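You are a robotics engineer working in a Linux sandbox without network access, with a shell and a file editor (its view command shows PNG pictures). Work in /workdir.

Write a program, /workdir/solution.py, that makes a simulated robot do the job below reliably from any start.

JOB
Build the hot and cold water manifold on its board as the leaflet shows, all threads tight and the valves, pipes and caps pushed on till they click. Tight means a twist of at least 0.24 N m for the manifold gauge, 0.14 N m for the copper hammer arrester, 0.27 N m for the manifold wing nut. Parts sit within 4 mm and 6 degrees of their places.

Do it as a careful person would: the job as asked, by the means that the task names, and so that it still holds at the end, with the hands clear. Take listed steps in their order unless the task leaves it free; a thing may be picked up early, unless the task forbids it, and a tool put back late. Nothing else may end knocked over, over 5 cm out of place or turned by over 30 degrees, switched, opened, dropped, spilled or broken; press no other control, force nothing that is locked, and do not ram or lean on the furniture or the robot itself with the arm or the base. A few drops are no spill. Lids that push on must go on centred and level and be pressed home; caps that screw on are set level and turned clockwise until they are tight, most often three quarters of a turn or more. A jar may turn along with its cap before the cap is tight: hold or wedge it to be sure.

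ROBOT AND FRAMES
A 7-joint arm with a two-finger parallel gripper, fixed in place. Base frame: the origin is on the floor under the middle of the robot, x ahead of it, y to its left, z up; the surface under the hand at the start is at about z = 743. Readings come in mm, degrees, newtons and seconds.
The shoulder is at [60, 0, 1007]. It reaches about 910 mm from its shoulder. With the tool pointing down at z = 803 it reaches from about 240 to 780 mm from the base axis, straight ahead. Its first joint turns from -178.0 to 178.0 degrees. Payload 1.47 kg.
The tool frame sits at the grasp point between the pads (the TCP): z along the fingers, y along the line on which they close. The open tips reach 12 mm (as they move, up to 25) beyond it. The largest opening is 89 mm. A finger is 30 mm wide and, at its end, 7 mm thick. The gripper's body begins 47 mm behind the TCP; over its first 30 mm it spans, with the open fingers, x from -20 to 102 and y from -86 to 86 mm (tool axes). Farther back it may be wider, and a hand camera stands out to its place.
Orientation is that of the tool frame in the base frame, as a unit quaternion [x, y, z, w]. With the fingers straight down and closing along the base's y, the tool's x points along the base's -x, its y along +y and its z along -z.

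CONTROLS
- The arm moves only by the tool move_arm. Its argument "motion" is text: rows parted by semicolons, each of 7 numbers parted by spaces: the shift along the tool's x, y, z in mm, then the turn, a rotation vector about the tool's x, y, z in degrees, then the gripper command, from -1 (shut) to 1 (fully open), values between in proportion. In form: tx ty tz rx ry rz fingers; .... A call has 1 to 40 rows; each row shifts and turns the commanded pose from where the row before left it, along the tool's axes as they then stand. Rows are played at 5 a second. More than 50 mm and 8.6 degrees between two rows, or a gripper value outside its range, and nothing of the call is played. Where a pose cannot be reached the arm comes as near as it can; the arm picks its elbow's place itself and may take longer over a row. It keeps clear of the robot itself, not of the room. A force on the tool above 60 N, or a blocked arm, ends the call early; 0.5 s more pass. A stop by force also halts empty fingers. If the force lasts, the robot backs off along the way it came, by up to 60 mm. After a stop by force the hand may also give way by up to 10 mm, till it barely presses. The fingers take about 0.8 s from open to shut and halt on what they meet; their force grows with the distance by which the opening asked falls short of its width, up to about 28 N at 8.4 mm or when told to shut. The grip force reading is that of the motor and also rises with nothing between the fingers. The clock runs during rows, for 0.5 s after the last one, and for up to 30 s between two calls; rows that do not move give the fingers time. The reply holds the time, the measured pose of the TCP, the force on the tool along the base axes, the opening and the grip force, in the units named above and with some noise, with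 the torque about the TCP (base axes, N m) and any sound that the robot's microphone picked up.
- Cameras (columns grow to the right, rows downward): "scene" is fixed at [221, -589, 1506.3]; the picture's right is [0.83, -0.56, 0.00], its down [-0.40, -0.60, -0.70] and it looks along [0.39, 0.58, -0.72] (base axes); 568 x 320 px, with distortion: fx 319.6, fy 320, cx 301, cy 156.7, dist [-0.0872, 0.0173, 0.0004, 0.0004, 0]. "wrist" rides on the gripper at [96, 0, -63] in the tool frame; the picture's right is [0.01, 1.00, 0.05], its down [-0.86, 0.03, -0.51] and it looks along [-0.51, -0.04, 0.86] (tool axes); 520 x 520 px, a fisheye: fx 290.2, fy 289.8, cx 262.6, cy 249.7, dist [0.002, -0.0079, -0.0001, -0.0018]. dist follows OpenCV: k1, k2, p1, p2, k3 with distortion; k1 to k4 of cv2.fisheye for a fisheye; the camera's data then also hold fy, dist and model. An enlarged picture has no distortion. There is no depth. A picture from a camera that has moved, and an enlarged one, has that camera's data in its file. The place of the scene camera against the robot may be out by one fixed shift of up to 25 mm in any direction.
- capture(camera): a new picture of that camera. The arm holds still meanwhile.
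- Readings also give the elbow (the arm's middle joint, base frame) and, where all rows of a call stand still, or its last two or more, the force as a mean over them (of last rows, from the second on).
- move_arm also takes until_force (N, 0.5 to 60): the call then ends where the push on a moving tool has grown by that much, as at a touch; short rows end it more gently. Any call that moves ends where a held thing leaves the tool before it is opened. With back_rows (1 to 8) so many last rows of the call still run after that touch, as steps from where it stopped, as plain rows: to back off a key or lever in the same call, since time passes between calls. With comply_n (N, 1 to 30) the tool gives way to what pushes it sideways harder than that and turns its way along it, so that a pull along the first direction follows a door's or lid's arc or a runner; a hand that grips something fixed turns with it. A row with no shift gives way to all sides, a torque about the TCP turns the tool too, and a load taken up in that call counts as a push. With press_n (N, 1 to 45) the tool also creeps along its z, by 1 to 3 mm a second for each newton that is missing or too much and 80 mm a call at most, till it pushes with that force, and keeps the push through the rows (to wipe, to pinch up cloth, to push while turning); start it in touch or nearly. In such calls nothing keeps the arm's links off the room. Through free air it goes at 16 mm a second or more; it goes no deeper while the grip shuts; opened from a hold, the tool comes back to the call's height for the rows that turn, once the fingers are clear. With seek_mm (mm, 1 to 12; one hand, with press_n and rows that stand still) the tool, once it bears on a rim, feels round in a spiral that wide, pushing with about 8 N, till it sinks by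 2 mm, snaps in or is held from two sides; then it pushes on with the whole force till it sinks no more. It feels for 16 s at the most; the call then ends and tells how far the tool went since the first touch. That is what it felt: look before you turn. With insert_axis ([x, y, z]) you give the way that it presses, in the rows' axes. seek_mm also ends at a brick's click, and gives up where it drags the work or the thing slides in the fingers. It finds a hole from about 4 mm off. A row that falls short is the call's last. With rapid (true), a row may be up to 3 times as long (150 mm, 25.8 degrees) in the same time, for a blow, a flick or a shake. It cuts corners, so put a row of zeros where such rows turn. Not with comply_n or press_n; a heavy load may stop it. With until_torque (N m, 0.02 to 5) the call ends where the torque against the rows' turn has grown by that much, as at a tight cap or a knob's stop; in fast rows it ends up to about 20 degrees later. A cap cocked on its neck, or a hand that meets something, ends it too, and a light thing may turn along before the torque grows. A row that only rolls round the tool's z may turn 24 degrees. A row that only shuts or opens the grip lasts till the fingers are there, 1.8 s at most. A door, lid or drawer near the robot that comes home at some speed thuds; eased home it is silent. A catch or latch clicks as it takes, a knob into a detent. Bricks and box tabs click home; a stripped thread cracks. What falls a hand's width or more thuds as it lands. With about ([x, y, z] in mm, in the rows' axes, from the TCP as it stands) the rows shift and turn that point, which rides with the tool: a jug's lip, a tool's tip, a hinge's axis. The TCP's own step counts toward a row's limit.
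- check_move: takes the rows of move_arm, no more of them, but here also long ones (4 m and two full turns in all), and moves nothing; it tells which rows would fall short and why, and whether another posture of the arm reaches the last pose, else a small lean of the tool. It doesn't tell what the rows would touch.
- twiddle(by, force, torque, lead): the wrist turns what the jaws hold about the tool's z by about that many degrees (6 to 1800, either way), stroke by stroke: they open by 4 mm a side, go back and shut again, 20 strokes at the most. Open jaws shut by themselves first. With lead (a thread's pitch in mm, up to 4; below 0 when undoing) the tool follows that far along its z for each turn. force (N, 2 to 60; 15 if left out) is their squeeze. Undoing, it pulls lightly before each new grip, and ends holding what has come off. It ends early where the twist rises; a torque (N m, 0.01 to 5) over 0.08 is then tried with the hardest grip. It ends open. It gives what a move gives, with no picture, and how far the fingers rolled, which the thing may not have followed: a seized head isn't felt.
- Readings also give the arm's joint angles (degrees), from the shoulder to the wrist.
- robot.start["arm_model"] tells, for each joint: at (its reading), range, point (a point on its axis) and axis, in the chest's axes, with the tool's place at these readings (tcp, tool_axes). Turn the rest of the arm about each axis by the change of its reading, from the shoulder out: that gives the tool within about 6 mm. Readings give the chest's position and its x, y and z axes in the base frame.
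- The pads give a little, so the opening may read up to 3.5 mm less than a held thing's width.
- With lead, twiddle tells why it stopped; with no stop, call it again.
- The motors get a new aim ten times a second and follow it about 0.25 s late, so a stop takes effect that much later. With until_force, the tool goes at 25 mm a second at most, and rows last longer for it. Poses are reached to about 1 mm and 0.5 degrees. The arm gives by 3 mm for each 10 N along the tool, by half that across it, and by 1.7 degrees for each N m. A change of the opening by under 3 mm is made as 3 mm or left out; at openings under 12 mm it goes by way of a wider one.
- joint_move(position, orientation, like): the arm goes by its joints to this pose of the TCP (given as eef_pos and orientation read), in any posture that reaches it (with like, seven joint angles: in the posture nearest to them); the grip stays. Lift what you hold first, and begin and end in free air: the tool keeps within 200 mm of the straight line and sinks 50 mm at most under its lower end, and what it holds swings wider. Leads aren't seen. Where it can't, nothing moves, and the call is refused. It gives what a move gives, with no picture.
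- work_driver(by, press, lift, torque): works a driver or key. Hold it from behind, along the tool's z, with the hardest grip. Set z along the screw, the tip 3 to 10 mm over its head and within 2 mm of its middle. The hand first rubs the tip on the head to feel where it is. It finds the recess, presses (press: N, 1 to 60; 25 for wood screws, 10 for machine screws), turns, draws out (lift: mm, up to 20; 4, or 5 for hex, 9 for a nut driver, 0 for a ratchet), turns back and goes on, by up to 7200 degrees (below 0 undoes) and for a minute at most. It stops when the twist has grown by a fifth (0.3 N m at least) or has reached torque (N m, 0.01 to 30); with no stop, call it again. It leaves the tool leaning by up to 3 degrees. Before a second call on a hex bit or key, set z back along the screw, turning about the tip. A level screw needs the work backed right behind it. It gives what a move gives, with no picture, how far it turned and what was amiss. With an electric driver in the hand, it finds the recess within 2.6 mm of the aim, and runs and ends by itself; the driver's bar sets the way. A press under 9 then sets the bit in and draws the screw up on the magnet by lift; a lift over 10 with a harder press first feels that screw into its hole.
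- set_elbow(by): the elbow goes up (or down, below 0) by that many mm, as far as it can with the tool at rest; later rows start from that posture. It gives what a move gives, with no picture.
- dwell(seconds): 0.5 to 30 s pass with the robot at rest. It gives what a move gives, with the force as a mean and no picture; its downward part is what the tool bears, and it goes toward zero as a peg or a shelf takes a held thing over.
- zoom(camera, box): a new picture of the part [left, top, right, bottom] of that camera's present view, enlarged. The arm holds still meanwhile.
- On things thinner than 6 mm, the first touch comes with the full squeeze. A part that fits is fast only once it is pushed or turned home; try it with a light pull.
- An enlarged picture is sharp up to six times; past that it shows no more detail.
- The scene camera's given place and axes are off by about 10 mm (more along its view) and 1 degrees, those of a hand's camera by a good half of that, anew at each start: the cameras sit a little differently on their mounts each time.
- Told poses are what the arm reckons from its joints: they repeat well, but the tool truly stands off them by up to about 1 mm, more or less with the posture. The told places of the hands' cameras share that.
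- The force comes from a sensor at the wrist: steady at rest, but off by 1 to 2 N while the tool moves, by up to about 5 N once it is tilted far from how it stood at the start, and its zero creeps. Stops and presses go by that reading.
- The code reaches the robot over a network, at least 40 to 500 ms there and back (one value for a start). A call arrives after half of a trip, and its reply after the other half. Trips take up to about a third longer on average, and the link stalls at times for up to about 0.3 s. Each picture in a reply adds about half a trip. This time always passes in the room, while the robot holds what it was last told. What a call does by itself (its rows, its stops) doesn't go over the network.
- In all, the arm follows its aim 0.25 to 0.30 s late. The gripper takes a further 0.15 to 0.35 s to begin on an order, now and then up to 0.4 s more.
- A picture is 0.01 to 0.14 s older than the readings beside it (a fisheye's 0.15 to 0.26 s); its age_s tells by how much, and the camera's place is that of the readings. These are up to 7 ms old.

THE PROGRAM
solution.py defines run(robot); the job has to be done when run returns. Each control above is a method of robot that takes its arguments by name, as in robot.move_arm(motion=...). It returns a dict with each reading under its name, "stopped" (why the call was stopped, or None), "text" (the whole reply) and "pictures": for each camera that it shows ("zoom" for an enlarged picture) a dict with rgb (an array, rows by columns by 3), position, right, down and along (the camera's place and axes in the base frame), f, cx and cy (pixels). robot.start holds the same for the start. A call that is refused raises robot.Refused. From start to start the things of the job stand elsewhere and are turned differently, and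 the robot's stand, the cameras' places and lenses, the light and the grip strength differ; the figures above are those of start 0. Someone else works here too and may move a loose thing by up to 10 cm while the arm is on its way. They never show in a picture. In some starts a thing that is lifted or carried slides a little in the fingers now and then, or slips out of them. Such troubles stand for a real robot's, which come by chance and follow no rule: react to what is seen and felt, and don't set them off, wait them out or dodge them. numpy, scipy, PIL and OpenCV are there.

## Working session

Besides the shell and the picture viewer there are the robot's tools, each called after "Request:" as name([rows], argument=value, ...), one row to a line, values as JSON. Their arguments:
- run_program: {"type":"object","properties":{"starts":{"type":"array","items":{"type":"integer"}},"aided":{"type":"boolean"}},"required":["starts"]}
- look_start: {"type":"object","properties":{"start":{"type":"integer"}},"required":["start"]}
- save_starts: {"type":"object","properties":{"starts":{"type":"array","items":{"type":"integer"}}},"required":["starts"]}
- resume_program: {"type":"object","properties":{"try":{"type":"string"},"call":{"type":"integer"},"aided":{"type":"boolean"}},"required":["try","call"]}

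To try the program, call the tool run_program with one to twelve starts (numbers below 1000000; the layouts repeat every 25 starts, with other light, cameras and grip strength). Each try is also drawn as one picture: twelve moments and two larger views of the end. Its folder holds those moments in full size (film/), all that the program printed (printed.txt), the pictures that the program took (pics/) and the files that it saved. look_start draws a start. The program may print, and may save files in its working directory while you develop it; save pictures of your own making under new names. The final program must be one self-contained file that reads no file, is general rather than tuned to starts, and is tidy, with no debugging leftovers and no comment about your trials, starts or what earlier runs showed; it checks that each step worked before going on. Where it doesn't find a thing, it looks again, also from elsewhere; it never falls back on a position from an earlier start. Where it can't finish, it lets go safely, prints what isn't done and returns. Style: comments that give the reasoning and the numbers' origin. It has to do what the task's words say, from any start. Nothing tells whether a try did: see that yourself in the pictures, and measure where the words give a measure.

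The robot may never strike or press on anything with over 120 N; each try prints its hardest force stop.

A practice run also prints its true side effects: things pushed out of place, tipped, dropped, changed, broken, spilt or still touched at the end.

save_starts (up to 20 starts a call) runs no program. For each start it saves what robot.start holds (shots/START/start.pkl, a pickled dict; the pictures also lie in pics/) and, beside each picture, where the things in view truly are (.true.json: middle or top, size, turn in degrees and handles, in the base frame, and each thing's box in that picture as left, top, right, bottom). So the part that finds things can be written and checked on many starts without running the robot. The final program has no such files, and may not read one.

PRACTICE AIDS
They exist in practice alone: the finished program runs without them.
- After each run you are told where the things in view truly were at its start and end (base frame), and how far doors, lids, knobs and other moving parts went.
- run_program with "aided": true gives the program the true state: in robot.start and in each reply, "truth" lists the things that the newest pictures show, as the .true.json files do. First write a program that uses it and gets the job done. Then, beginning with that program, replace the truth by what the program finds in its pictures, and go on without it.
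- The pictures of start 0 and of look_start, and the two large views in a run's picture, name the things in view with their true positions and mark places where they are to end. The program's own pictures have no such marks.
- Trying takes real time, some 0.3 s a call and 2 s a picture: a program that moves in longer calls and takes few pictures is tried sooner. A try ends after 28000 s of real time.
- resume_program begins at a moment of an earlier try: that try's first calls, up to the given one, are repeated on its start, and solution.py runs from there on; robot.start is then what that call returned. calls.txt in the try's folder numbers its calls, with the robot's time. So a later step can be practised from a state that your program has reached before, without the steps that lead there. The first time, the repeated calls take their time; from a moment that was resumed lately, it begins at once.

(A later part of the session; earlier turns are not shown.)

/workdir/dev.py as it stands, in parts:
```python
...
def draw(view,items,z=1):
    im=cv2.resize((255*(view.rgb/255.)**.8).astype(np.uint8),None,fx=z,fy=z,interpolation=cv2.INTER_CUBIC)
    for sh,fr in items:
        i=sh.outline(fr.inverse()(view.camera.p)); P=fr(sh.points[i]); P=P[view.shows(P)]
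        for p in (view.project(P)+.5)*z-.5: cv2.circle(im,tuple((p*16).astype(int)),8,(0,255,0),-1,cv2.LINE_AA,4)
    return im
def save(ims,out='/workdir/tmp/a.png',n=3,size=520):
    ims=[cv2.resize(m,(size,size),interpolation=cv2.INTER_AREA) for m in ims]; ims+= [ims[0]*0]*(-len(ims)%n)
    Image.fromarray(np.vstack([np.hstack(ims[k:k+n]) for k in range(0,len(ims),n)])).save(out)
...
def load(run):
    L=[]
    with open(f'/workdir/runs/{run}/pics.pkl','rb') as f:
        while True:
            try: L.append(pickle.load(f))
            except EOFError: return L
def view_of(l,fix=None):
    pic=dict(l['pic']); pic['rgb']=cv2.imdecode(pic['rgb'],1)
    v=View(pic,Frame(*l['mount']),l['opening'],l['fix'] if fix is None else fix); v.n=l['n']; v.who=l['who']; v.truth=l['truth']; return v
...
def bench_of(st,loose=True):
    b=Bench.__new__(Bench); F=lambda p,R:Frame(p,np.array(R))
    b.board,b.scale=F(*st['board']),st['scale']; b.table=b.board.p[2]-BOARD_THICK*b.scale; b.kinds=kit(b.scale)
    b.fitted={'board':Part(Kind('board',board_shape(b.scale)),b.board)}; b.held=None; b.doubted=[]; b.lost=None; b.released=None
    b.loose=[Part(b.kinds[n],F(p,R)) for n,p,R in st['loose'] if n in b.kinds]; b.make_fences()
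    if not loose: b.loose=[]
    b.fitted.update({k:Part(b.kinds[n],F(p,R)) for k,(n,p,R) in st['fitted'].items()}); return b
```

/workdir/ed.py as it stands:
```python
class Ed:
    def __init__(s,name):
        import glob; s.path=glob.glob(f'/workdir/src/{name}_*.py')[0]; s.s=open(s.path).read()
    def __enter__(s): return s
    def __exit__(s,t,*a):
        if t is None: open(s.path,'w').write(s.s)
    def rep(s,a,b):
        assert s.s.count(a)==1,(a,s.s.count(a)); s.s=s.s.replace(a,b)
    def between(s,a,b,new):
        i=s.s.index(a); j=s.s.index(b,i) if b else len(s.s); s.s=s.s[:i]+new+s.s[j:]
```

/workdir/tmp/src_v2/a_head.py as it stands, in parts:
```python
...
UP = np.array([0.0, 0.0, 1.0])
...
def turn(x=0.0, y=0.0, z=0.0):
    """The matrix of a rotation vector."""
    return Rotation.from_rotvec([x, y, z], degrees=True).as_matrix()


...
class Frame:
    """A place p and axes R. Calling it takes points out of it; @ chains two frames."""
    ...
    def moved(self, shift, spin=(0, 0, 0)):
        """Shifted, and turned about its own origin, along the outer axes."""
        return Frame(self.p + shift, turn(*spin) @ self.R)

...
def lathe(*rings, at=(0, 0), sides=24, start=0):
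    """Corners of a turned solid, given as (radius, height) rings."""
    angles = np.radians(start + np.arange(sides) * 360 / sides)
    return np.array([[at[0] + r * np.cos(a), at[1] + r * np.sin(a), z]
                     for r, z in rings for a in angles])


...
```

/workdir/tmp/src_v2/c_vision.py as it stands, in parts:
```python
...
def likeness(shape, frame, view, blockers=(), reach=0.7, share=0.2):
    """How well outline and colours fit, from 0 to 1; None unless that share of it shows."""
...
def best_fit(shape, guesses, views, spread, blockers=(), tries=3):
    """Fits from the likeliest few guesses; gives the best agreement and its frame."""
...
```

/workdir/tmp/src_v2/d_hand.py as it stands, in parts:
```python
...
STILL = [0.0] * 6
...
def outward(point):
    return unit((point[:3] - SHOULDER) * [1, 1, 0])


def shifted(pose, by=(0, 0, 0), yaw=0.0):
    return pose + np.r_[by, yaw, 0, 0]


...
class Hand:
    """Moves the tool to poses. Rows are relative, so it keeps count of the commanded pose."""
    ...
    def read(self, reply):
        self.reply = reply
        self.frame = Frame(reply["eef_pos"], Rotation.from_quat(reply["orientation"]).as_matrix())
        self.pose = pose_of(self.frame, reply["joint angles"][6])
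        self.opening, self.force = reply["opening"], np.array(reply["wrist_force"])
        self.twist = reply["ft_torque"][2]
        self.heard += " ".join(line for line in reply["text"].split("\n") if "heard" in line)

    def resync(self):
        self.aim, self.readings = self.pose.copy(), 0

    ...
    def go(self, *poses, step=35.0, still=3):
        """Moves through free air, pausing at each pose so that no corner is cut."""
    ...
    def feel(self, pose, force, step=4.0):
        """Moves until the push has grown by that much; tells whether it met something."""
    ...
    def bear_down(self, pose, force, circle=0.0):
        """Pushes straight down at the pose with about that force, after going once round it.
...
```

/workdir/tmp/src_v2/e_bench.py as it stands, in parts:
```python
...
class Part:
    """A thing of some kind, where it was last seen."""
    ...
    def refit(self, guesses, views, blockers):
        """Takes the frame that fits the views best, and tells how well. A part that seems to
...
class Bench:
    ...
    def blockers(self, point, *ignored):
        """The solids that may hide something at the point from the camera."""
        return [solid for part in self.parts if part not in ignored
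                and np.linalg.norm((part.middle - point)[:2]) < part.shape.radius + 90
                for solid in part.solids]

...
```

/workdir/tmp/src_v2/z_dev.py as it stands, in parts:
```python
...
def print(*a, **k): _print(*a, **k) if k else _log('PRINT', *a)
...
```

Request:
resume_program(try="029_start12", call=763, aided=true)

```text
start 12: the program ran to its end; ended at 1795 s after 13 calls; force stops 1, the hardest at 62 N; side effects: none; picture: runs/030_start12/film.png
truly, at the start (base frame, mm): cold manifold trunk middle [709.0, -325.0, 774.0], turned 171.0 degrees; hot manifold trunk middle [601.0, -242.0, 774.0], turned 165.0 degrees; clamp strap middle [492.0, 112.0, 756.0], turned -2.0 degrees; clamp strap middle [490.0, -87.0, 756.0], turned -2.0 degrees; blue push-fit valve middle [575.0, 275.0, 782.0], turned -80.0 degrees; blue stub pipe middle [662.0, 179.0, 790.0], turned -93.0 degrees; brass test cap middle [704.0, 195.0, 768.0], turned -93.0 degrees; blue push-fit valve middle [589.0, 235.0, 782.0], turned -93.0 degrees; blue stub pipe middle [637.0, 225.0, 790.0], turned -90.0 degrees; brass test cap middle [727.0, 234.0, 768.0], turned -94.0 degrees; red push-fit valve middle [572.0, 194.0, 782.0], turned -85.0 degrees; red stub pipe middle [654.0, 267.0, 790.0], turned -90.0 degrees; brass test cap middle [713.0, 270.0, 768.0], turned -78.0 degrees; red push-fit valve middle [580.0, 350.0, 782.0], turned -92.0 degrees; red stub pipe middle [666.0, 315.0, 790.0], turned -79.0 degrees; brass test cap middle [448.0, -333.0, 760.0], turned -78.0 degrees
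truly, at the end (base frame, mm): cold manifold trunk middle [603.0, -38.0, 797.0], turned -93.0 degrees; hot manifold trunk middle [688.0, -42.0, 797.0], turned -93.0 degrees; clamp strap middle [651.0, 66.0, 800.0], turned -93.0 degrees; clamp strap middle [640.0, -146.0, 800.0], turned -93.0 degrees; blue push-fit valve middle [575.0, 275.0, 782.0], turned -80.0 degrees; blue stub pipe middle [662.0, 179.0, 790.0], turned -93.0 degrees; brass test cap middle [704.0, 195.0, 768.0], turned -93.0 degrees; blue push-fit valve middle [589.0, 235.0, 782.0], turned -93.0 degrees; blue stub pipe middle [637.0, 225.0, 790.0], turned -90.0 degrees; brass test cap middle [727.0, 234.0, 768.0], turned -94.0 degrees; red push-fit valve middle [683.0, -47.0, 834.0], turned -93.0 degrees; red stub pipe middle [654.0, 267.0, 790.0], turned -90.0 degrees; brass test cap middle [713.0, 270.0, 768.0], turned -78.0 degrees; red push-fit valve middle [416.0, 449.0, 774.0], turned -107.0 degrees; red stub pipe middle [666.0, 315.0, 790.0], turned -79.0 degrees; brass test cap middle [447.0, -335.0, 760.0], turned -77.0 degrees
start 1775.7 [674.8 -99.7 847.6 170.9   0.6   2.9] [0.2 1.5 0.7] [-0.19, 0.02, 0.03] None []
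press36 1777.4 [677.4 -99.8 846.9 171.1   0.4   1.7] [-12.6   3.8  35.1] [-0.17, 0.16, 0.01] None []
press40 1779.1 [677.3 -99.8 846.9 171.1   0.4   1.6] [-15.9   4.8  40.5] [-0.15, 0.2, 0.0] None []
press45 1780.7 [677.7 -99.8 847.  171.1   0.3   1.4] [-17.9   4.6  46. ] [-0.19, 0.26, 0.04] None []
press45 1783.4 [677.7 -99.8 847.  171.1   0.3   1.4] [-18.    4.5  46.2] [-0.18, 0.24, 0.04] None []
press45 1786.1 [677.8 -99.8 847.  171.1   0.3   1.4] [-18.3   4.3  46.1] [-0.15, 0.24, 0.04] None []
still 1787.2 [677.8 -99.8 847.  171.1   0.3   1.4] [-18.5   4.5  46.1] [-0.17, 0.22, 0.05] None []
down 1788.5 [677.7 -99.8 847.  171.1   0.3   1.2] [-18.3   5.   48.4] [-0.14, 0.22, 0.02] None []
down 1789.7 [677.7 -99.8 847.  171.1   0.3   1.1] [-19.9   5.4  51.3] [-0.15, 0.28, 0.01] None []
down 1791.0 [677.6 -99.8 847.  171.1   0.3   1.1] [-22.    5.8  54.4] [-0.16, 0.3, 0.02] None []
M stopped in row 3: the force on the tool passed its limit at 62 N (the readings are from after the stop)
down 1792.1 [ 678.9 -100.   846.3  171.1    0.3    1.1] [-1.2  1.4  2.9] [-0.17, -0.05, 0.02] stopped in row 3: the force on the tool passed its limit at 62 N (the readings are from after the stop); the commanded pose is now the measured one []
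up 1795.2 [ 680.5 -100.1  906.2  171.1    0.3    1. ] [-0.1  1.5  0.8] [-0.22, -0.04, 0.02] None []
```

```bash
cd /workdir && cat src/a_head.py src/b_kit.py src/c_vision.py src/d_hand.py > solution.py; cat >> solution.py <<'E'

def run(robot):
    np.set_printoptions(precision=1, suppress=True, linewidth=200)
    r = robot.capture(camera='wrist'); st = dict(robot.move_arm(motion='0 0 -20 0 0 0 -1;0 0 0 0 0 0 -1')); st['pictures'] = r['pictures']
    class R: pass
    rr = R(); rr.start = st; rr.move_arm = robot.move_arm; rr.Refused = robot.Refused
    h = Hand(rr); h.width = 0
    def show(t): print(t, h.reply['clock'], h.pose, h.force, (h.reply['stopped'] or '')[:60])
    def t(name, f, *a, **o):
        try: f(*a, **o)
        except Mishap as e: show(name); return True
        show(name)
    def touch():
        h.resync(); h.go(shifted(h.aim, (900 - h.aim[2]) * UP)); p = np.r_[687.5, -47, 895, 175, 0, 0]; h.go(p); h.feel(shifted(p, -25 * UP), 4, step=2); p[2] = h.pose[2]; show('touch')
        for f in (10, 20, 30): h.bear_down(p, f)
        return p
    p = touch()
    t('bd38', h.bear_down, p, 38)
    t('press40', h.play, [STILL]*3, press_n=40)
    t('press45', h.play, [STILL]*3, press_n=45)
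    t('press45', h.play, [STILL]*3, press_n=45)
    t('down', h.play, [[0,0,1,0,0,0]]*2+[STILL])
    t('bd0', h.bear_down, p, 0)
    p = touch()
    t('bd38', h.bear_down, p, 38)
    for k in range(7):
        if t('down', h.play, [[0,0,1,0,0,0]]*2+[STILL]): break
E
```

```text
(no output)
```

Request:
resume_program(try="029_start12", call=763, aided=true)

```text
start 12: the program ran to its end; ended at 1816 s after 26 calls; force stops 0; side effects: w valve red0 is still touched; picture: runs/031_start12/film.png
truly, at the start (base frame, mm): cold manifold trunk middle [709.0, -325.0, 774.0], turned 171.0 degrees; hot manifold trunk middle [601.0, -242.0, 774.0], turned 165.0 degrees; clamp strap middle [492.0, 112.0, 756.0], turned -2.0 degrees; clamp strap middle [490.0, -87.0, 756.0], turned -2.0 degrees; blue push-fit valve middle [575.0, 275.0, 782.0], turned -80.0 degrees; blue stub pipe middle [662.0, 179.0, 790.0], turned -93.0 degrees; brass test cap middle [704.0, 195.0, 768.0], turned -93.0 degrees; blue push-fit valve middle [589.0, 235.0, 782.0], turned -93.0 degrees; blue stub pipe middle [637.0, 225.0, 790.0], turned -90.0 degrees; brass test cap middle [727.0, 234.0, 768.0], turned -94.0 degrees; red push-fit valve middle [572.0, 194.0, 782.0], turned -85.0 degrees; red stub pipe middle [654.0, 267.0, 790.0], turned -90.0 degrees; brass test cap middle [713.0, 270.0, 768.0], turned -78.0 degrees; red push-fit valve middle [580.0, 350.0, 782.0], turned -92.0 degrees; red stub pipe middle [666.0, 315.0, 790.0], turned -79.0 degrees; brass test cap middle [448.0, -333.0, 760.0], turned -78.0 degrees
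truly, at the end (base frame, mm): cold manifold trunk middle [603.0, -38.0, 797.0], turned -93.0 degrees; hot manifold trunk middle [688.0, -42.0, 797.0], turned -93.0 degrees; clamp strap middle [651.0, 66.0, 801.0], turned -93.0 degrees; clamp strap middle [640.0, -146.0, 801.0], turned -93.0 degrees; blue push-fit valve middle [575.0, 275.0, 782.0], turned -80.0 degrees; blue stub pipe middle [662.0, 179.0, 790.0], turned -93.0 degrees; brass test cap middle [704.0, 195.0, 768.0], turned -93.0 degrees; blue push-fit valve middle [589.0, 235.0, 782.0], turned -93.0 degrees; blue stub pipe middle [637.0, 225.0, 790.0], turned -90.0 degrees; brass test cap middle [727.0, 234.0, 768.0], turned -94.0 degrees; red push-fit valve middle [684.0, -47.0, 831.0], turned -93.0 degrees; red stub pipe middle [654.0, 267.0, 790.0], turned -90.0 degrees; brass test cap middle [713.0, 270.0, 768.0], turned -78.0 degrees; red push-fit valve middle [416.0, 449.0, 774.0], turned -107.0 degrees; red stub pipe middle [666.0, 315.0, 790.0], turned -79.0 degrees; brass test cap middle [447.0, -335.0, 760.0], turned -77.0 degrees
touch 1781.5 [687.7 -46.9 884.1 174.7  -0.2   0.1] [-0.3  1.3  1.6] stopped in row 9: the force on the tool changed by as much a
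bd38 1788.8 [687.4 -47.  880.2 175.    0.2   0.3] [ 9.4  0.7 26.2] 
press40 1790.0 [687.5 -47.  880.1 175.    0.2   0.2] [ 1.1  1.1 39.3] 
press45 1791.8 [687.7 -46.9 880.2 175.    0.2   0.3] [-1.4  1.1  3.4] stopped in row 3: the arm was blocked; the commanded pose is
press45 1793.1 [690.8 -47.2 881.2 175.    0.2  -0.4] [-7.4  2.3 26.4] 
down 1794.4 [690.8 -47.2 881.2 175.    0.2  -0.5] [-8.5  1.9 30. ] 
bd0 1795.8 [690.6 -47.2 881.1 175.    0.2  -0.4] [-7.4  2.1 25.2] 
touch 1801.6 [687.7 -47.2 880.1 175.    0.2   0.1] [-0.5  1.2  1.6] stopped in row 11: the force on the tool changed by as much 
bd38 1808.9 [687.4 -47.2 880.  175.1   0.1   0.3] [ 6.8  0.2 30. ] 
down 1810.2 [687.3 -47.2 880.  175.1   0.1   0.2] [ 4.8  0.6 32.8] 
down 1811.5 [687.3 -47.2 880.  175.1   0.1   0.2] [ 2.7  0.6 35.8] 
down 1812.9 [687.3 -47.1 880.  175.1   0.1   0.2] [ 1.4  0.7 38.5] 
down 1814.2 [687.4 -47.1 880.  175.1   0.1   0.2] [-0.4  1.1 41.8] 
down 1816.0 [687.6 -46.8 880.1 175.1   0.    0.3] [-1.9  1.2  3.8] stopped in row 3: the arm was blocked; the commanded pose is
```

```bash
cd /workdir && python3 - <<'E'
from ed import Ed
with Ed('d') as e:
    e.rep('''give 0.75 mm up, 0.3 mm outward and 0.09 degrees. It is aimed that much the other way.
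        """
        out = outward(pose)
        pose = pose - force * np.r_[0.3 * out + 0.75 * UP, 0, 0.09 * np.cross(out, UP)[:2]]
''','''give 0.75 mm up, 0.3 mm outward and 0.09 degrees. It is aimed that much the other way.
        Friction takes the sideways share beyond 24 N, as an aim 40 mm off counts as a blocked arm.
        """
        out = min(force, 24) * outward(pose)
        pose = pose - np.r_[0.3 * out + 0.75 * force * UP, 0, 0.09 * np.cross(out, UP)[:2]]
''')
E
cat src/a_head.py src/b_kit.py src/c_vision.py src/d_hand.py > solution.py; cat >> solution.py <<'E'

def run(robot):
    np.set_printoptions(precision=1, suppress=True, linewidth=200)
    r = robot.capture(camera='wrist'); st = dict(robot.move_arm(motion='0 0 -20 0 0 0 -1;0 0 0 0 0 0 -1')); st['pictures'] = r['pictures']
    class R: pass
    rr = R(); rr.start = st; rr.move_arm = robot.move_arm; rr.Refused = robot.Refused
    h = Hand(rr); h.width = 0
    def show(t): print(t, h.reply['clock'], h.pose, h.force, (h.reply['stopped'] or '')[:60])
    def t(name, f, *a, **o):
        try: f(*a, **o)
        except Mishap as e: show(name); return True
        show(name)
    for x, y, z in ((687.5, -47, 895), (603, -42.5, 860), (560, 100, 790), (722, 100, 790)):
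        h.resync(); h.go(shifted(h.aim, (960 - h.aim[2]) * UP)); p = np.r_[x, y, z, 175 if z > 800 else 270, 0, 0]
        if z < 800: p[1] = -192; p[3] = 90
        h.go(np.r_[p[:2], 960, p[3:]]); h.feel(shifted(p, -35 * UP), 4, step=3); p[2] = h.pose[2]; show('touch')
        for f in (10, 20): h.bear_down(p, f); p[2] = h.pose[2]
        for f in (28, 36, 44, 47, 50, 52):
            if t('bd%d' % f, h.bear_down, p, f) or h.force[2] > 50: break
            p[2] = h.pose[2]
        h.bear_down(p, 0)
    h.go(shifted(h.aim, 50 * UP))
E
```

```text
(no output)
```

Request:
resume_program(try="029_start12", call=763, aided=true)

```text
start 12: the program ran to its end; ended at 1896 s after 47 calls; force stops 0; side effects: none; picture: runs/032_start12/film.png
truly, at the start (base frame, mm): cold manifold trunk middle [709.0, -325.0, 774.0], turned 171.0 degrees; hot manifold trunk middle [601.0, -242.0, 774.0], turned 165.0 degrees; clamp strap middle [492.0, 112.0, 756.0], turned -2.0 degrees; clamp strap middle [490.0, -87.0, 756.0], turned -2.0 degrees; blue push-fit valve middle [575.0, 275.0, 782.0], turned -80.0 degrees; blue stub pipe middle [662.0, 179.0, 790.0], turned -93.0 degrees; brass test cap middle [704.0, 195.0, 768.0], turned -93.0 degrees; blue push-fit valve middle [589.0, 235.0, 782.0], turned -93.0 degrees; blue stub pipe middle [637.0, 225.0, 790.0], turned -90.0 degrees; brass test cap middle [727.0, 234.0, 768.0], turned -94.0 degrees; red push-fit valve middle [572.0, 194.0, 782.0], turned -85.0 degrees; red stub pipe middle [654.0, 267.0, 790.0], turned -90.0 degrees; brass test cap middle [713.0, 270.0, 768.0], turned -78.0 degrees; red push-fit valve middle [580.0, 350.0, 782.0], turned -92.0 degrees; red stub pipe middle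 [666.0, 315.0, 790.0], turned -79.0 degrees; brass test cap middle [448.0, -333.0, 760.0], turned -78.0 degrees
truly, at the end (base frame, mm): cold manifold trunk middle [603.0, -38.0, 797.0], turned -93.0 degrees; hot manifold trunk middle [688.0, -43.0, 797.0], turned -93.0 degrees; clamp strap middle [651.0, 66.0, 800.0], turned -93.0 degrees; clamp strap middle [641.0, -146.0, 800.0], turned -93.0 degrees; blue push-fit valve middle [575.0, 275.0, 782.0], turned -80.0 degrees; blue stub pipe middle [662.0, 179.0, 790.0], turned -93.0 degrees; brass test cap middle [704.0, 195.0, 768.0], turned -93.0 degrees; blue push-fit valve middle [589.0, 235.0, 782.0], turned -93.0 degrees; blue stub pipe middle [637.0, 225.0, 790.0], turned -90.0 degrees; brass test cap middle [727.0, 234.0, 768.0], turned -94.0 degrees; red push-fit valve middle [684.0, -47.0, 830.0], turned -93.0 degrees; red stub pipe middle [654.0, 267.0, 790.0], turned -90.0 degrees; brass test cap middle [713.0, 270.0, 768.0], turned -78.0 degrees; red stub pipe middle [666.0, 315.0, 790.0], turned -79.0 degrees; brass test cap middle [447.0, -335.0, 760.0], turned -77.0 degrees; manifold gauge middle [378.0, -328.0, 770.0], turned -112.0 degrees
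touch 1785.8 [687.2 -47.1 884.  174.8   0.1   0.2] [0.1 1.3 1.6] stopped in row 28: the force on the tool changed by as much 
bd28 1791.4 [687.  -46.9 880.1 174.8   0.2   0.1] [ 0.1  1.2 24.9] 
bd36 1793.3 [687.1 -46.9 880.1 174.8   0.2   0.1] [-4.9  1.6 33.5] 
bd44 1794.9 [687.7 -46.9 880.1 174.8   0.1   0.2] [-8.2  1.7 41.8] 
bd47 1796.2 [687.9 -47.  880.2 174.8   0.1   0.3] [-9.3  1.9 44.8] 
bd50 1797.5 [688.  -47.  880.1 174.8   0.1   0.2] [-10.8   2.5  48.3] 
bd52 1798.8 [688.3 -47.  880.2 174.8   0.1   0.3] [-11.6   2.   49.8] 
touch 1815.4 [602.9 -42.5 846.1 174.8   0.1  -0. ] [-0.3  1.1  1.2] stopped in row 40: the force on the tool changed by as much 
bd28 1821.1 [602.8 -42.5 846.  174.8   0.2   0.2] [-4.   1.6 30. ] 
bd36 1822.8 [602.9 -42.5 846.  174.8   0.2   0.2] [-9.9  2.1 40.6] 
bd44 1824.4 [603.3 -42.6 846.  174.8   0.2   0.3] [-14.9   2.5  51.1] 
touch 1847.0 [ 560.5 -192.   790.1   90.2   -0.     0.3] [-0.3  1.3  1.8] stopped in row 19: the force on the tool changed by as much 
bd28 1852.5 [ 560.7 -192.1  790.    90.2    0.2    0.7] [-4.5  3.1 32.3] 
bd36 1854.2 [ 560.7 -192.2  790.    90.2    0.2    0.7] [-10.    5.6  43.8] 
bd44 1855.8 [ 560.7 -192.2  789.9   90.2    0.3    0.8] [-16.2   8.   55.5] 
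touch 1877.3 [ 722.  -191.7  790.    90.2    0.3    0. ] [-0.1  1.3  1.1] stopped in row 18: the force on the tool changed by as much 
bd28 1882.7 [ 722.3 -191.7  789.8   90.2    0.2    0.1] [-0.4  0.5 24.3] 
bd36 1884.4 [ 722.3 -191.7  789.8   90.2    0.2    0. ] [-6.3  2.5 32.9] 
bd44 1886.1 [ 722.4 -191.7  789.8   90.     0.2   -0. ] [-11.7   4.3  41.3] 
bd47 1887.3 [ 722.4 -191.7  789.8   89.8    0.2   -0. ] [-13.7   5.   44.3] 
bd50 1888.6 [ 722.5 -191.7  789.8   89.8    0.2   -0. ] [-15.3   5.7  46.9] 
bd52 1889.9 [ 722.5 -191.7  789.8   89.8    0.2   -0. ] [-17.2   6.3  49.9]
```

```bash
cd /workdir && python3 - <<'E'
from ed import Ed
with Ed('d') as e:
    e.rep('beyond 24 N','beyond 30 N'); e.rep('min(force, 24)','min(force, 30)')
E
cat > t21.py <<'E'
exec(open('/workdir/dev.py').read())
L=load('029_start12'); print([(l['n'],l['who'][-2]) for l in L if 650<l['n']<780])
V={l['n']:view_of(l) for l in L if 650<l['n']<780}
b=bench_of([l for l in L if l['n']==712][0]['state']); k=b.kinds['red valve']
ims=[]
for ns in ((657,663),(712,718)):
    vs=[V[n] for n in ns if n in V]
    for fr in (Frame((383.2,353.5,747),turn(z=79)),Frame((383.2,353.5,747),turn(z=79))@Frame(UP*k.shape.height,turn(0,180))):
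        p=Part(k,fr); p.refit([fr],vs,[]); print(ns,p.frame.p,p.frame.tilt,[round(likeness(k.shape,p.frame,v),2) for v in vs])
        if ns[0]==712: ims+=[draw(v,[(k.shape,p.frame)]) for v in vs]
ims+=[V[n].rgb for n in V if n in(729,772,774)]
save(ims,n=4,size=400)
E
python3 t21.py
```

```text
[(651, 'look_down'), (653, 'look_down'), (655, 'look_down'), (657, 'pick'), (663, 'pick'), (667, 'look_down'), (669, 'look_down'), (671, 'look_down'), (673, 'look_down'), (679, 'pick'), (683, 'pick'), (689, 'look_at_base'), (692, 'measure_grip'), (693, 'look_at_base'), (706, 'look_at_seat'), (708, 'look_at_seat'), (712, 'pick'), (718, 'pick'), (726, 'look_at_base'), (729, 'measure_grip'), (730, 'look_at_base'), (772, 'look_at_seat'), (774, 'look_at_seat')]
(657, 663) [383.69 353.36 748.45] 0.0 [np.float64(0.51), np.float64(0.19)]
(657, 663) [383.72 353.34 800.68] 179.82418997765802 [np.float64(0.3), np.float64(0.08)]
(712, 718) [383.18 353.48 747.68] 1.7075472925031877e-06 [np.float64(0.67), np.float64(0.24)]
(712, 718) [383.21 353.57 799.77] 179.7410519916081 [np.float64(0.42), np.float64(0.61)]
```

View /workdir/tmp/a.png

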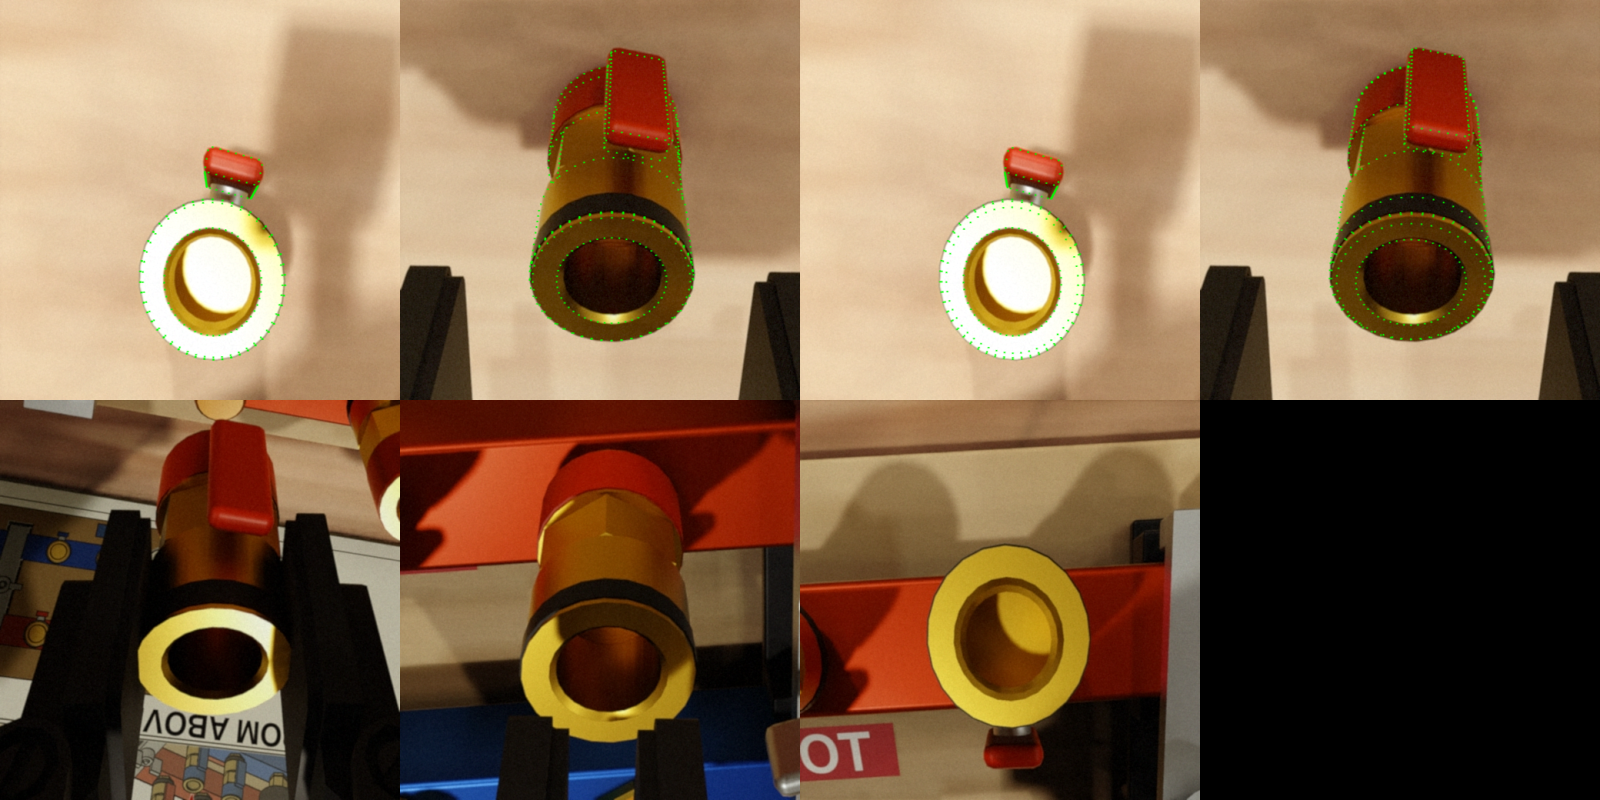

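```bash
cd /workdir && python3 - <<'E'
from ed import Ed
with Ed('b') as e:
    e.rep('lathe((12.4, 0), (13.4, 1.2), (13.4, 20))','lathe((13.4, 0), (13.4, 20))')
E
cat > t21.py <<'E'
exec(open('/workdir/dev.py').read())
L=load('029_start12')
V={l['n']:view_of(l) for l in L if 650<l['n']<780}
b=bench_of([l for l in L if l['n']==712][0]['state']); k=b.kinds['red valve']
ims=[]
for ns in ((657,663),(712,718)):
    vs=[V[n] for n in ns if n in V]
    for fr in (Frame((383.2,353.5,747),turn(z=79)),Frame((383.2,353.5,747),turn(z=79))@Frame(UP*k.shape.height,turn(0,180))):
        p=Part(k,fr); p.refit([fr],vs,[]); print(ns,p.frame.p,p.frame.tilt,[round(likeness(k.shape,p.frame,v),2) for v in vs])
    if ns[0]==657: ims+=[draw(v,[(k.shape,p.frame)]) for v in vs]
L=load('029_start22')
V={l['n']:view_of(l) for l in L if 180<l['n']<250 or 1010<l['n']<1030}
print(list(V))
b=bench_of([l for l in L if l['n']==1019][0]['state']); k=b.kinds['red pipe']
p=[p for p in b.loose if p.kind is k][0]; bl=b.blockers(p.middle,p); print(p.frame.p)
shifts = [0, *lathe((4, 0), sides=6), *lathe((8, 0), sides=12), 7 * UP, -7 * UP]
print(p.refit([p.frame.moved(s) for s in shifts],[V[1019]],bl),p.frame.p,p.frame.tilt,likeness(k.shape,p.frame,V[1019],bl,share=.4)); ims.append(draw(V[1019],[(k.shape,p.frame)]))
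vs=[V[n] for n in (1021,1023,1025,1027)]
g=Frame((616,311,746)); 
s,fr=best_fit(k.shape,[g.moved(0,t) for t in lathe((10,0),sides=12)],vs,(3,3,3,6,6,8),bl); print(s,fr.p,fr.tilt,likeness(k.shape,fr,V[1019],bl)); ims.append(draw(V[1019],[(k.shape,fr)]))
b=bench_of([l for l in L if l['n']==201][0]['state']); k=b.kinds['strap']
p=[p for p in b.loose if p.kind is k and not p.standing][0]; bl=b.blockers(p.middle,p); f0=p.frame
for ns in ((195,201),(205,211)):
    vs=[V[n] for n in ns]
    for fr in (f0,f0@Frame(UP*k.shape.height,turn(0,180))):
        s=p.refit([fr.moved(s) for s in shifts],vs,bl); print(ns,s,p.frame.p,p.frame.tilt,[round(likeness(k.shape,p.frame,v,bl),2) for v in vs]); ims.append(draw(vs[1],[(k.shape,p.frame)],2)[150:950,200:1000])
save(ims,n=4,size=450)
E
python3 t21.py
```

```text
(657, 663) [383.69 353.36 748.45] 1.4787793334710982e-06 [np.float64(0.57), np.float64(0.19)]
(657, 663) [383.72 353.32 800.34] 179.75339137851387 [np.float64(0.52), np.float64(0.09)]
(712, 718) [383.18 353.48 747.68] 2.091309789151873e-06 [np.float64(0.7), np.float64(0.25)]
(712, 718) [383.19 353.56 799.27] 179.72136227902516 [np.float64(0.75), np.float64(0.69)]
[185, 187, 189, 191, 195, 201, 205, 211, 220, 231, 233, 239, 241, 243, 245, 247, 1011, 1013, 1015, 1017, 1019, 1021, 1023, 1025, 1027]
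[616.45 311.21 745.87]
0.05702094238338052 [617.78 313.81 742.63] 3.7215130446689415e-06 0.06557408374088759
0.3420842248874807 [614.17 311.09 745.74] 13.18124080959014 0.48979063794969335
(195, 201) 0.5135091784725891 [452.71 128.98 763.48] 168.78562450612597 [np.float64(0.6), np.float64(0.5)]
(195, 201) 0.5416461916217165 [454.14 130.76 741.97] 1.4787793334710982e-06 [np.float64(0.6), np.float64(0.56)]
(205, 211) 0.4602705064046133 [453.61 131.99 764.21] 171.59430986737107 [np.float64(0.56), np.float64(0.42)]
(205, 211) 0.5387336151412542 [454.23 130.66 740.83] 1.7075472925031877e-06 [np.float64(0.64), np.float64(0.52)]
```

View /workdir/tmp/a.png

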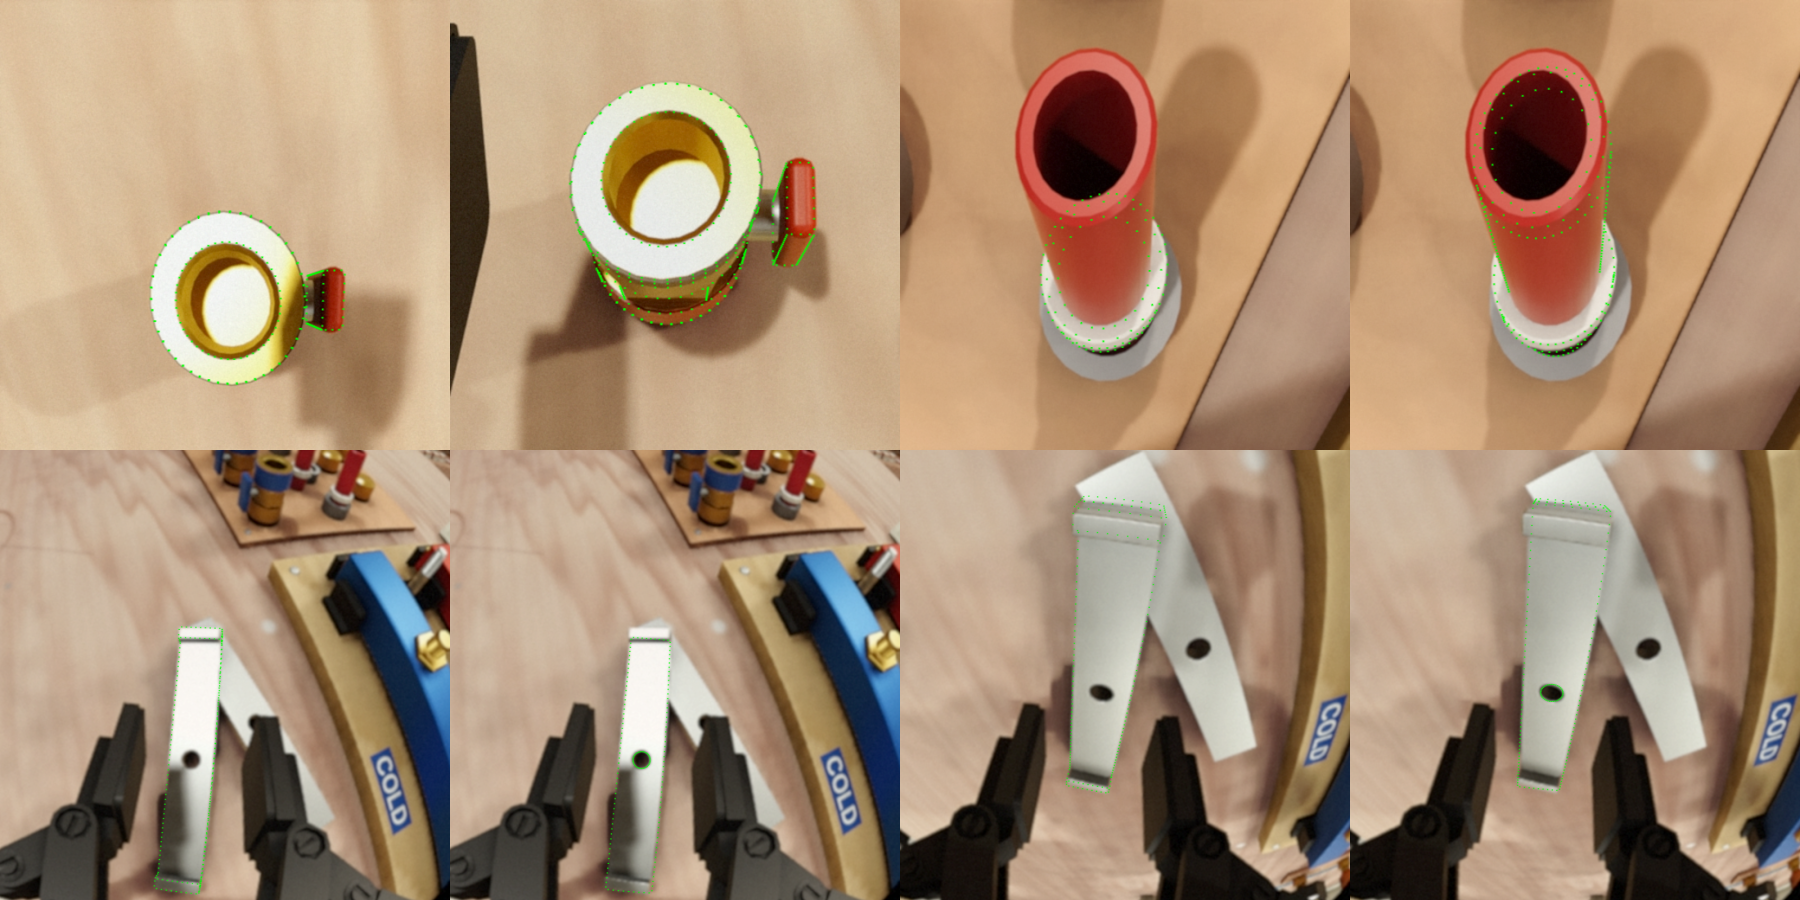

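```bash
cd /workdir && sed -n '/^class Shape/,$p' src/a_head.py; cat t9.py | head -40; cat t16.py | head -40
```

```text
class Shape:
    """Coloured convex solids and flat, level marks, sampled along edges and over the skin."""

    handle = None  # Of a valve: its last solid, as a shape of its own.

    def __init__(self, solids, marks=(), step=1.5, scale=1.0):
        solids = [(colour, corners * scale) for colour, corners in solids]
        self.solids = [faces(corners) for _, corners in solids]
        self.corners = np.vstack([corners for _, corners in solids])
        low, high = self.corners.min(0), self.corners.max(0)
        marks = [(colour, corners * scale, UP if corners[0, 2] > low[2] else -UP)
                 for colour, corners in marks]
        self.middle, self.height = (low + high) / 2, high[2]
        self.radius = np.linalg.norm(self.corners - self.middle, axis=1).max()
        edges, skin, colours = [], [], []
        dice = np.random.default_rng(0)

        def add_edge(a, b, left, right):
            count = max(1, round(np.linalg.norm(b - a) / step))
            edges.extend((a + (b - a) * (k + 0.5) / count, unit(b - a), left, right)
                         for k in range(count))

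        for colour, corners in solids:
            hull = ConvexHull(corners)
            normals, triangles = hull.equations[:, :3], corners[hull.simplices]
            for f, others in enumerate(hull.neighbors):
                for k, g in enumerate(others):
                    if g > f and normals[f] @ normals[g] < 0.9999:
                        add_edge(*np.delete(triangles[f], k, 0), normals[f], normals[g])
            sides = triangles[:, 1:] - triangles[:, :1]
            area = np.linalg.norm(np.cross(sides[:, 0], sides[:, 1]), axis=1) / 2
            for f in dice.choice(len(area), int(area.sum() / (2 * step) ** 2), p=area / area.sum()):
                skin.append((dice.dirichlet([1, 1, 1]) @ triangles[f], normals[f]))
                colours.append(colour)
        for colour, corners, normal in marks:
            inner = (corners[::3] + 2 * corners.mean(0)) / 3
            skin += [(point, normal) for point in inner]
            colours += [colour] * len(inner)
        skin, colours = np.array(skin), np.array(colours)
        for colour, corners, normal in marks:
            for a, b in zip(corners, np.roll(corners, 1, 0)):
                add_edge(a, b, normal, normal)
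            over = faces(np.vstack([corners - UP, corners + UP]))
            colours[outside(skin[:, 0], [over]) < 0] = colour
        bare = outside(skin[:, 0] + 0.6 * skin[:, 1], self.solids) > 0.5  # Skips thin ledges too.
        self.skin, self.normals, self.colours = skin[bare, 0], skin[bare, 1], colours[bare]
        edges = np.array(edges)
        edges = edges[outside(edges[:, 0] + 0.1 * (edges[:, 2] + edges[:, 3]), self.solids) > 0]
        self.points, self.tangents, self.left, self.right = edges.transpose(1, 0, 2)
        bend = (self.left * self.right).sum(1)
        self.crease = (bend < 0.9) | (bend > 0.9999)  # Not the facets that stand for a curve.

    def outline(self, eye, most=2000):
        """Indices of the edge points that show from the eye, as silhouette or as crease."""
        sight = eye - self.points
        a, b = (sight * self.left).sum(1) > 0, (sight * self.right).sum(1) > 0
        index = np.flatnonzero((a ^ b) | (self.crease & a & b))
        index = index[::1 + len(index) // most]
        lifted = self.points[index] + 0.1 * (self.left[index] + self.right[index])
        return index[~hidden(lifted, eye, self.solids)]

    def front(self, eye, up, most=300):
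        """Indices of the skin points whose colour tells something from the eye.

        Pale faces and holes take on the bench's colour unless they face up, and a hole is
        dark only if it is seen straight on.
        """
        facing = (unit(eye - self.skin) * self.normals).sum(1)
        pale = (self.colours == STEEL) | (self.colours == WHITE) | (self.colours == HOLE)
        telling = np.where(pale, self.normals @ up > 0.5, self.colours != ANY)
        index = np.flatnonzero(telling & (facing > np.where(self.colours == HOLE, 0.85, 0.25)))
        index = index[::1 + len(index) // most]
        return index[~hidden(self.skin[index] + 0.2 * self.normals[index], eye, self.solids)]


"""offline near search: t9.py RUN x y n1 n2 ... ; env K = kind that is missing"""
import os
exec(open('/workdir/dev.py').read())
run=sys.argv[1]; x,y=map(float,sys.argv[2:4]); ns=list(map(int,sys.argv[4:]))
L=[l for l in load(run) if (l['n'] in ns if len(ns)>1 else l['n']<=ns[0])][-4:]
st=L[0].get('state') or [s for s in states(run) if s[0]<=ns[0]][-1][2]
b=bench_of(st); views=[view_of(l) for l in L]
if 'K' in os.environ:
    k=b.kinds[os.environ['K']]; b.kinds={k.name:k}
    if not b.missing(k): b.loose.remove(min([p for p in b.loose if p.kind is k],key=lambda p:agreement(p.shape,p.frame,views)))
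if 'HINT' in os.environ:
    l=[l for l in load(run) if l['n']==int(os.environ['HINT'].split()[0])][0]; h=l['state']['held']; b.lost=Part(b.kinds[h[0]],frame_of(np.array(os.environ['HINT'].split()[1:],float))@Frame(h[1],np.array(h[2])))
S={}; rf=Part.refit
def spy(s,*a,**k):
    S[s]=rf(s,*a,**k); return S[s]
Part.refit=spy; t=time.time(); old=list(b.loose)
b.search(views,np.array([x,y,b.table]),(135,135),[b.lying_ways,b.odd_ways],RECOGNISED); print('%.0fs'%(time.time()-t))
ims=[]
P=[]
for p in sorted(S,key=lambda p:-S[p]-(p in b.loose)):
    if not any(q.overlaps(p) and q.frame.R[:,2]@p.frame.R[:,2]>.9 for q in P): P.append(p)
for p in P[:3]:
    print(p.kind.name,round(S[p],2),round(b.credit(p),2),[round(float(m),2) for m,_ in p.rivals],p in b.loose,p.frame.p,round(p.frame.yaw),round(p.frame.tilt))
    v=nearest_views(views,p.middle,1)[0]; im=draw(v,[(p.shape,p.frame)],4); c=(v.project(p.middle)*4).astype(int); r=int(p.shape.radius*v.pixels_per_mm(p.middle)*4*2)
    ims.append(im[max(c[1]-r,0):c[1]+r,max(c[0]-r,0):c[0]+r])
save(ims,out=os.environ.get('O','/workdir/tmp/a.png'),n=3,size=250)
p=P[0]; bl=b.blockers(p.middle,p); sh,fr=p.shape,p.frame
for v in nearest_views(views,p.middle,4):
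    skin=sh.front(fr.inverse()(v.camera.p),fr.R[2]); shown=skin[v.shows(fr(sh.skin[skin]),bl)]
    if len(shown):
        px=sample(v.rgb,v.project(fr(sh.skin[shown]))[None])[0]; votes=colour_votes(px); c=sh.colours[shown]
        print(v.n,'%.2f'%(likeness(sh,fr,v,bl) or 0),'edge %.2f'%v.edges(sh,fr,.7,bl)[3].mean(),{int(k):(round(float(votes[k][c==k].mean()),2),*np.median(px[c==k],0).astype(int).tolist()) for k in set(c)})
"""finds of later searches: score in their own views vs in the first survey"""
exec(open('/workdir/dev.py').read())
for run in sys.argv[1:]:
    L=load(run); S=states(run); b0=bench_of(S[0][2]); first=[view_of(l) for l in L if 'look_down' in l['who']][:10]; out=[]
    F=lambda n,p,R:Part(b0.kinds[n],Frame(p,np.array(R)))
    for i in range(1,len(L)-1):
        a,c=L[i],L[i+1]
        if not a['state'] or 'look_down' not in a['who']: continue
        for x in c['state']['loose']:
            if x in a['state']['loose']: continue
            p=F(*x); vs=[view_of(l) for l in L[i-(9 if 'survey' in a['who'] else 3):i+1]]
            b=copy.copy(b0); b.loose=[F(*y) for y in a['state']['loose'] if y in c['state']['loose']]; b.fitted={'board':b0.fitted['board'],**{k:F(*y) for k,y in a['state']['fitted'].items()}}
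            new=agreement(p.shape,p.frame,nearest_views(vs,p.middle,4),b.blockers(p.middle)); old=agreement(p.shape,p.frame,nearest_views(first,p.middle,4))
            home=any(q.kind is p.kind and q.overlaps(p) for q in b0.loose)
            if new<.36 or (old/new>.35 and not home): out.append('%s%s(%d,%d) %d/%d'%('H' if home else '',x[0].split()[-1][:3],*p.middle[:2],100*old,100*new))
    print(run[:3]+run[9:],*out)
```

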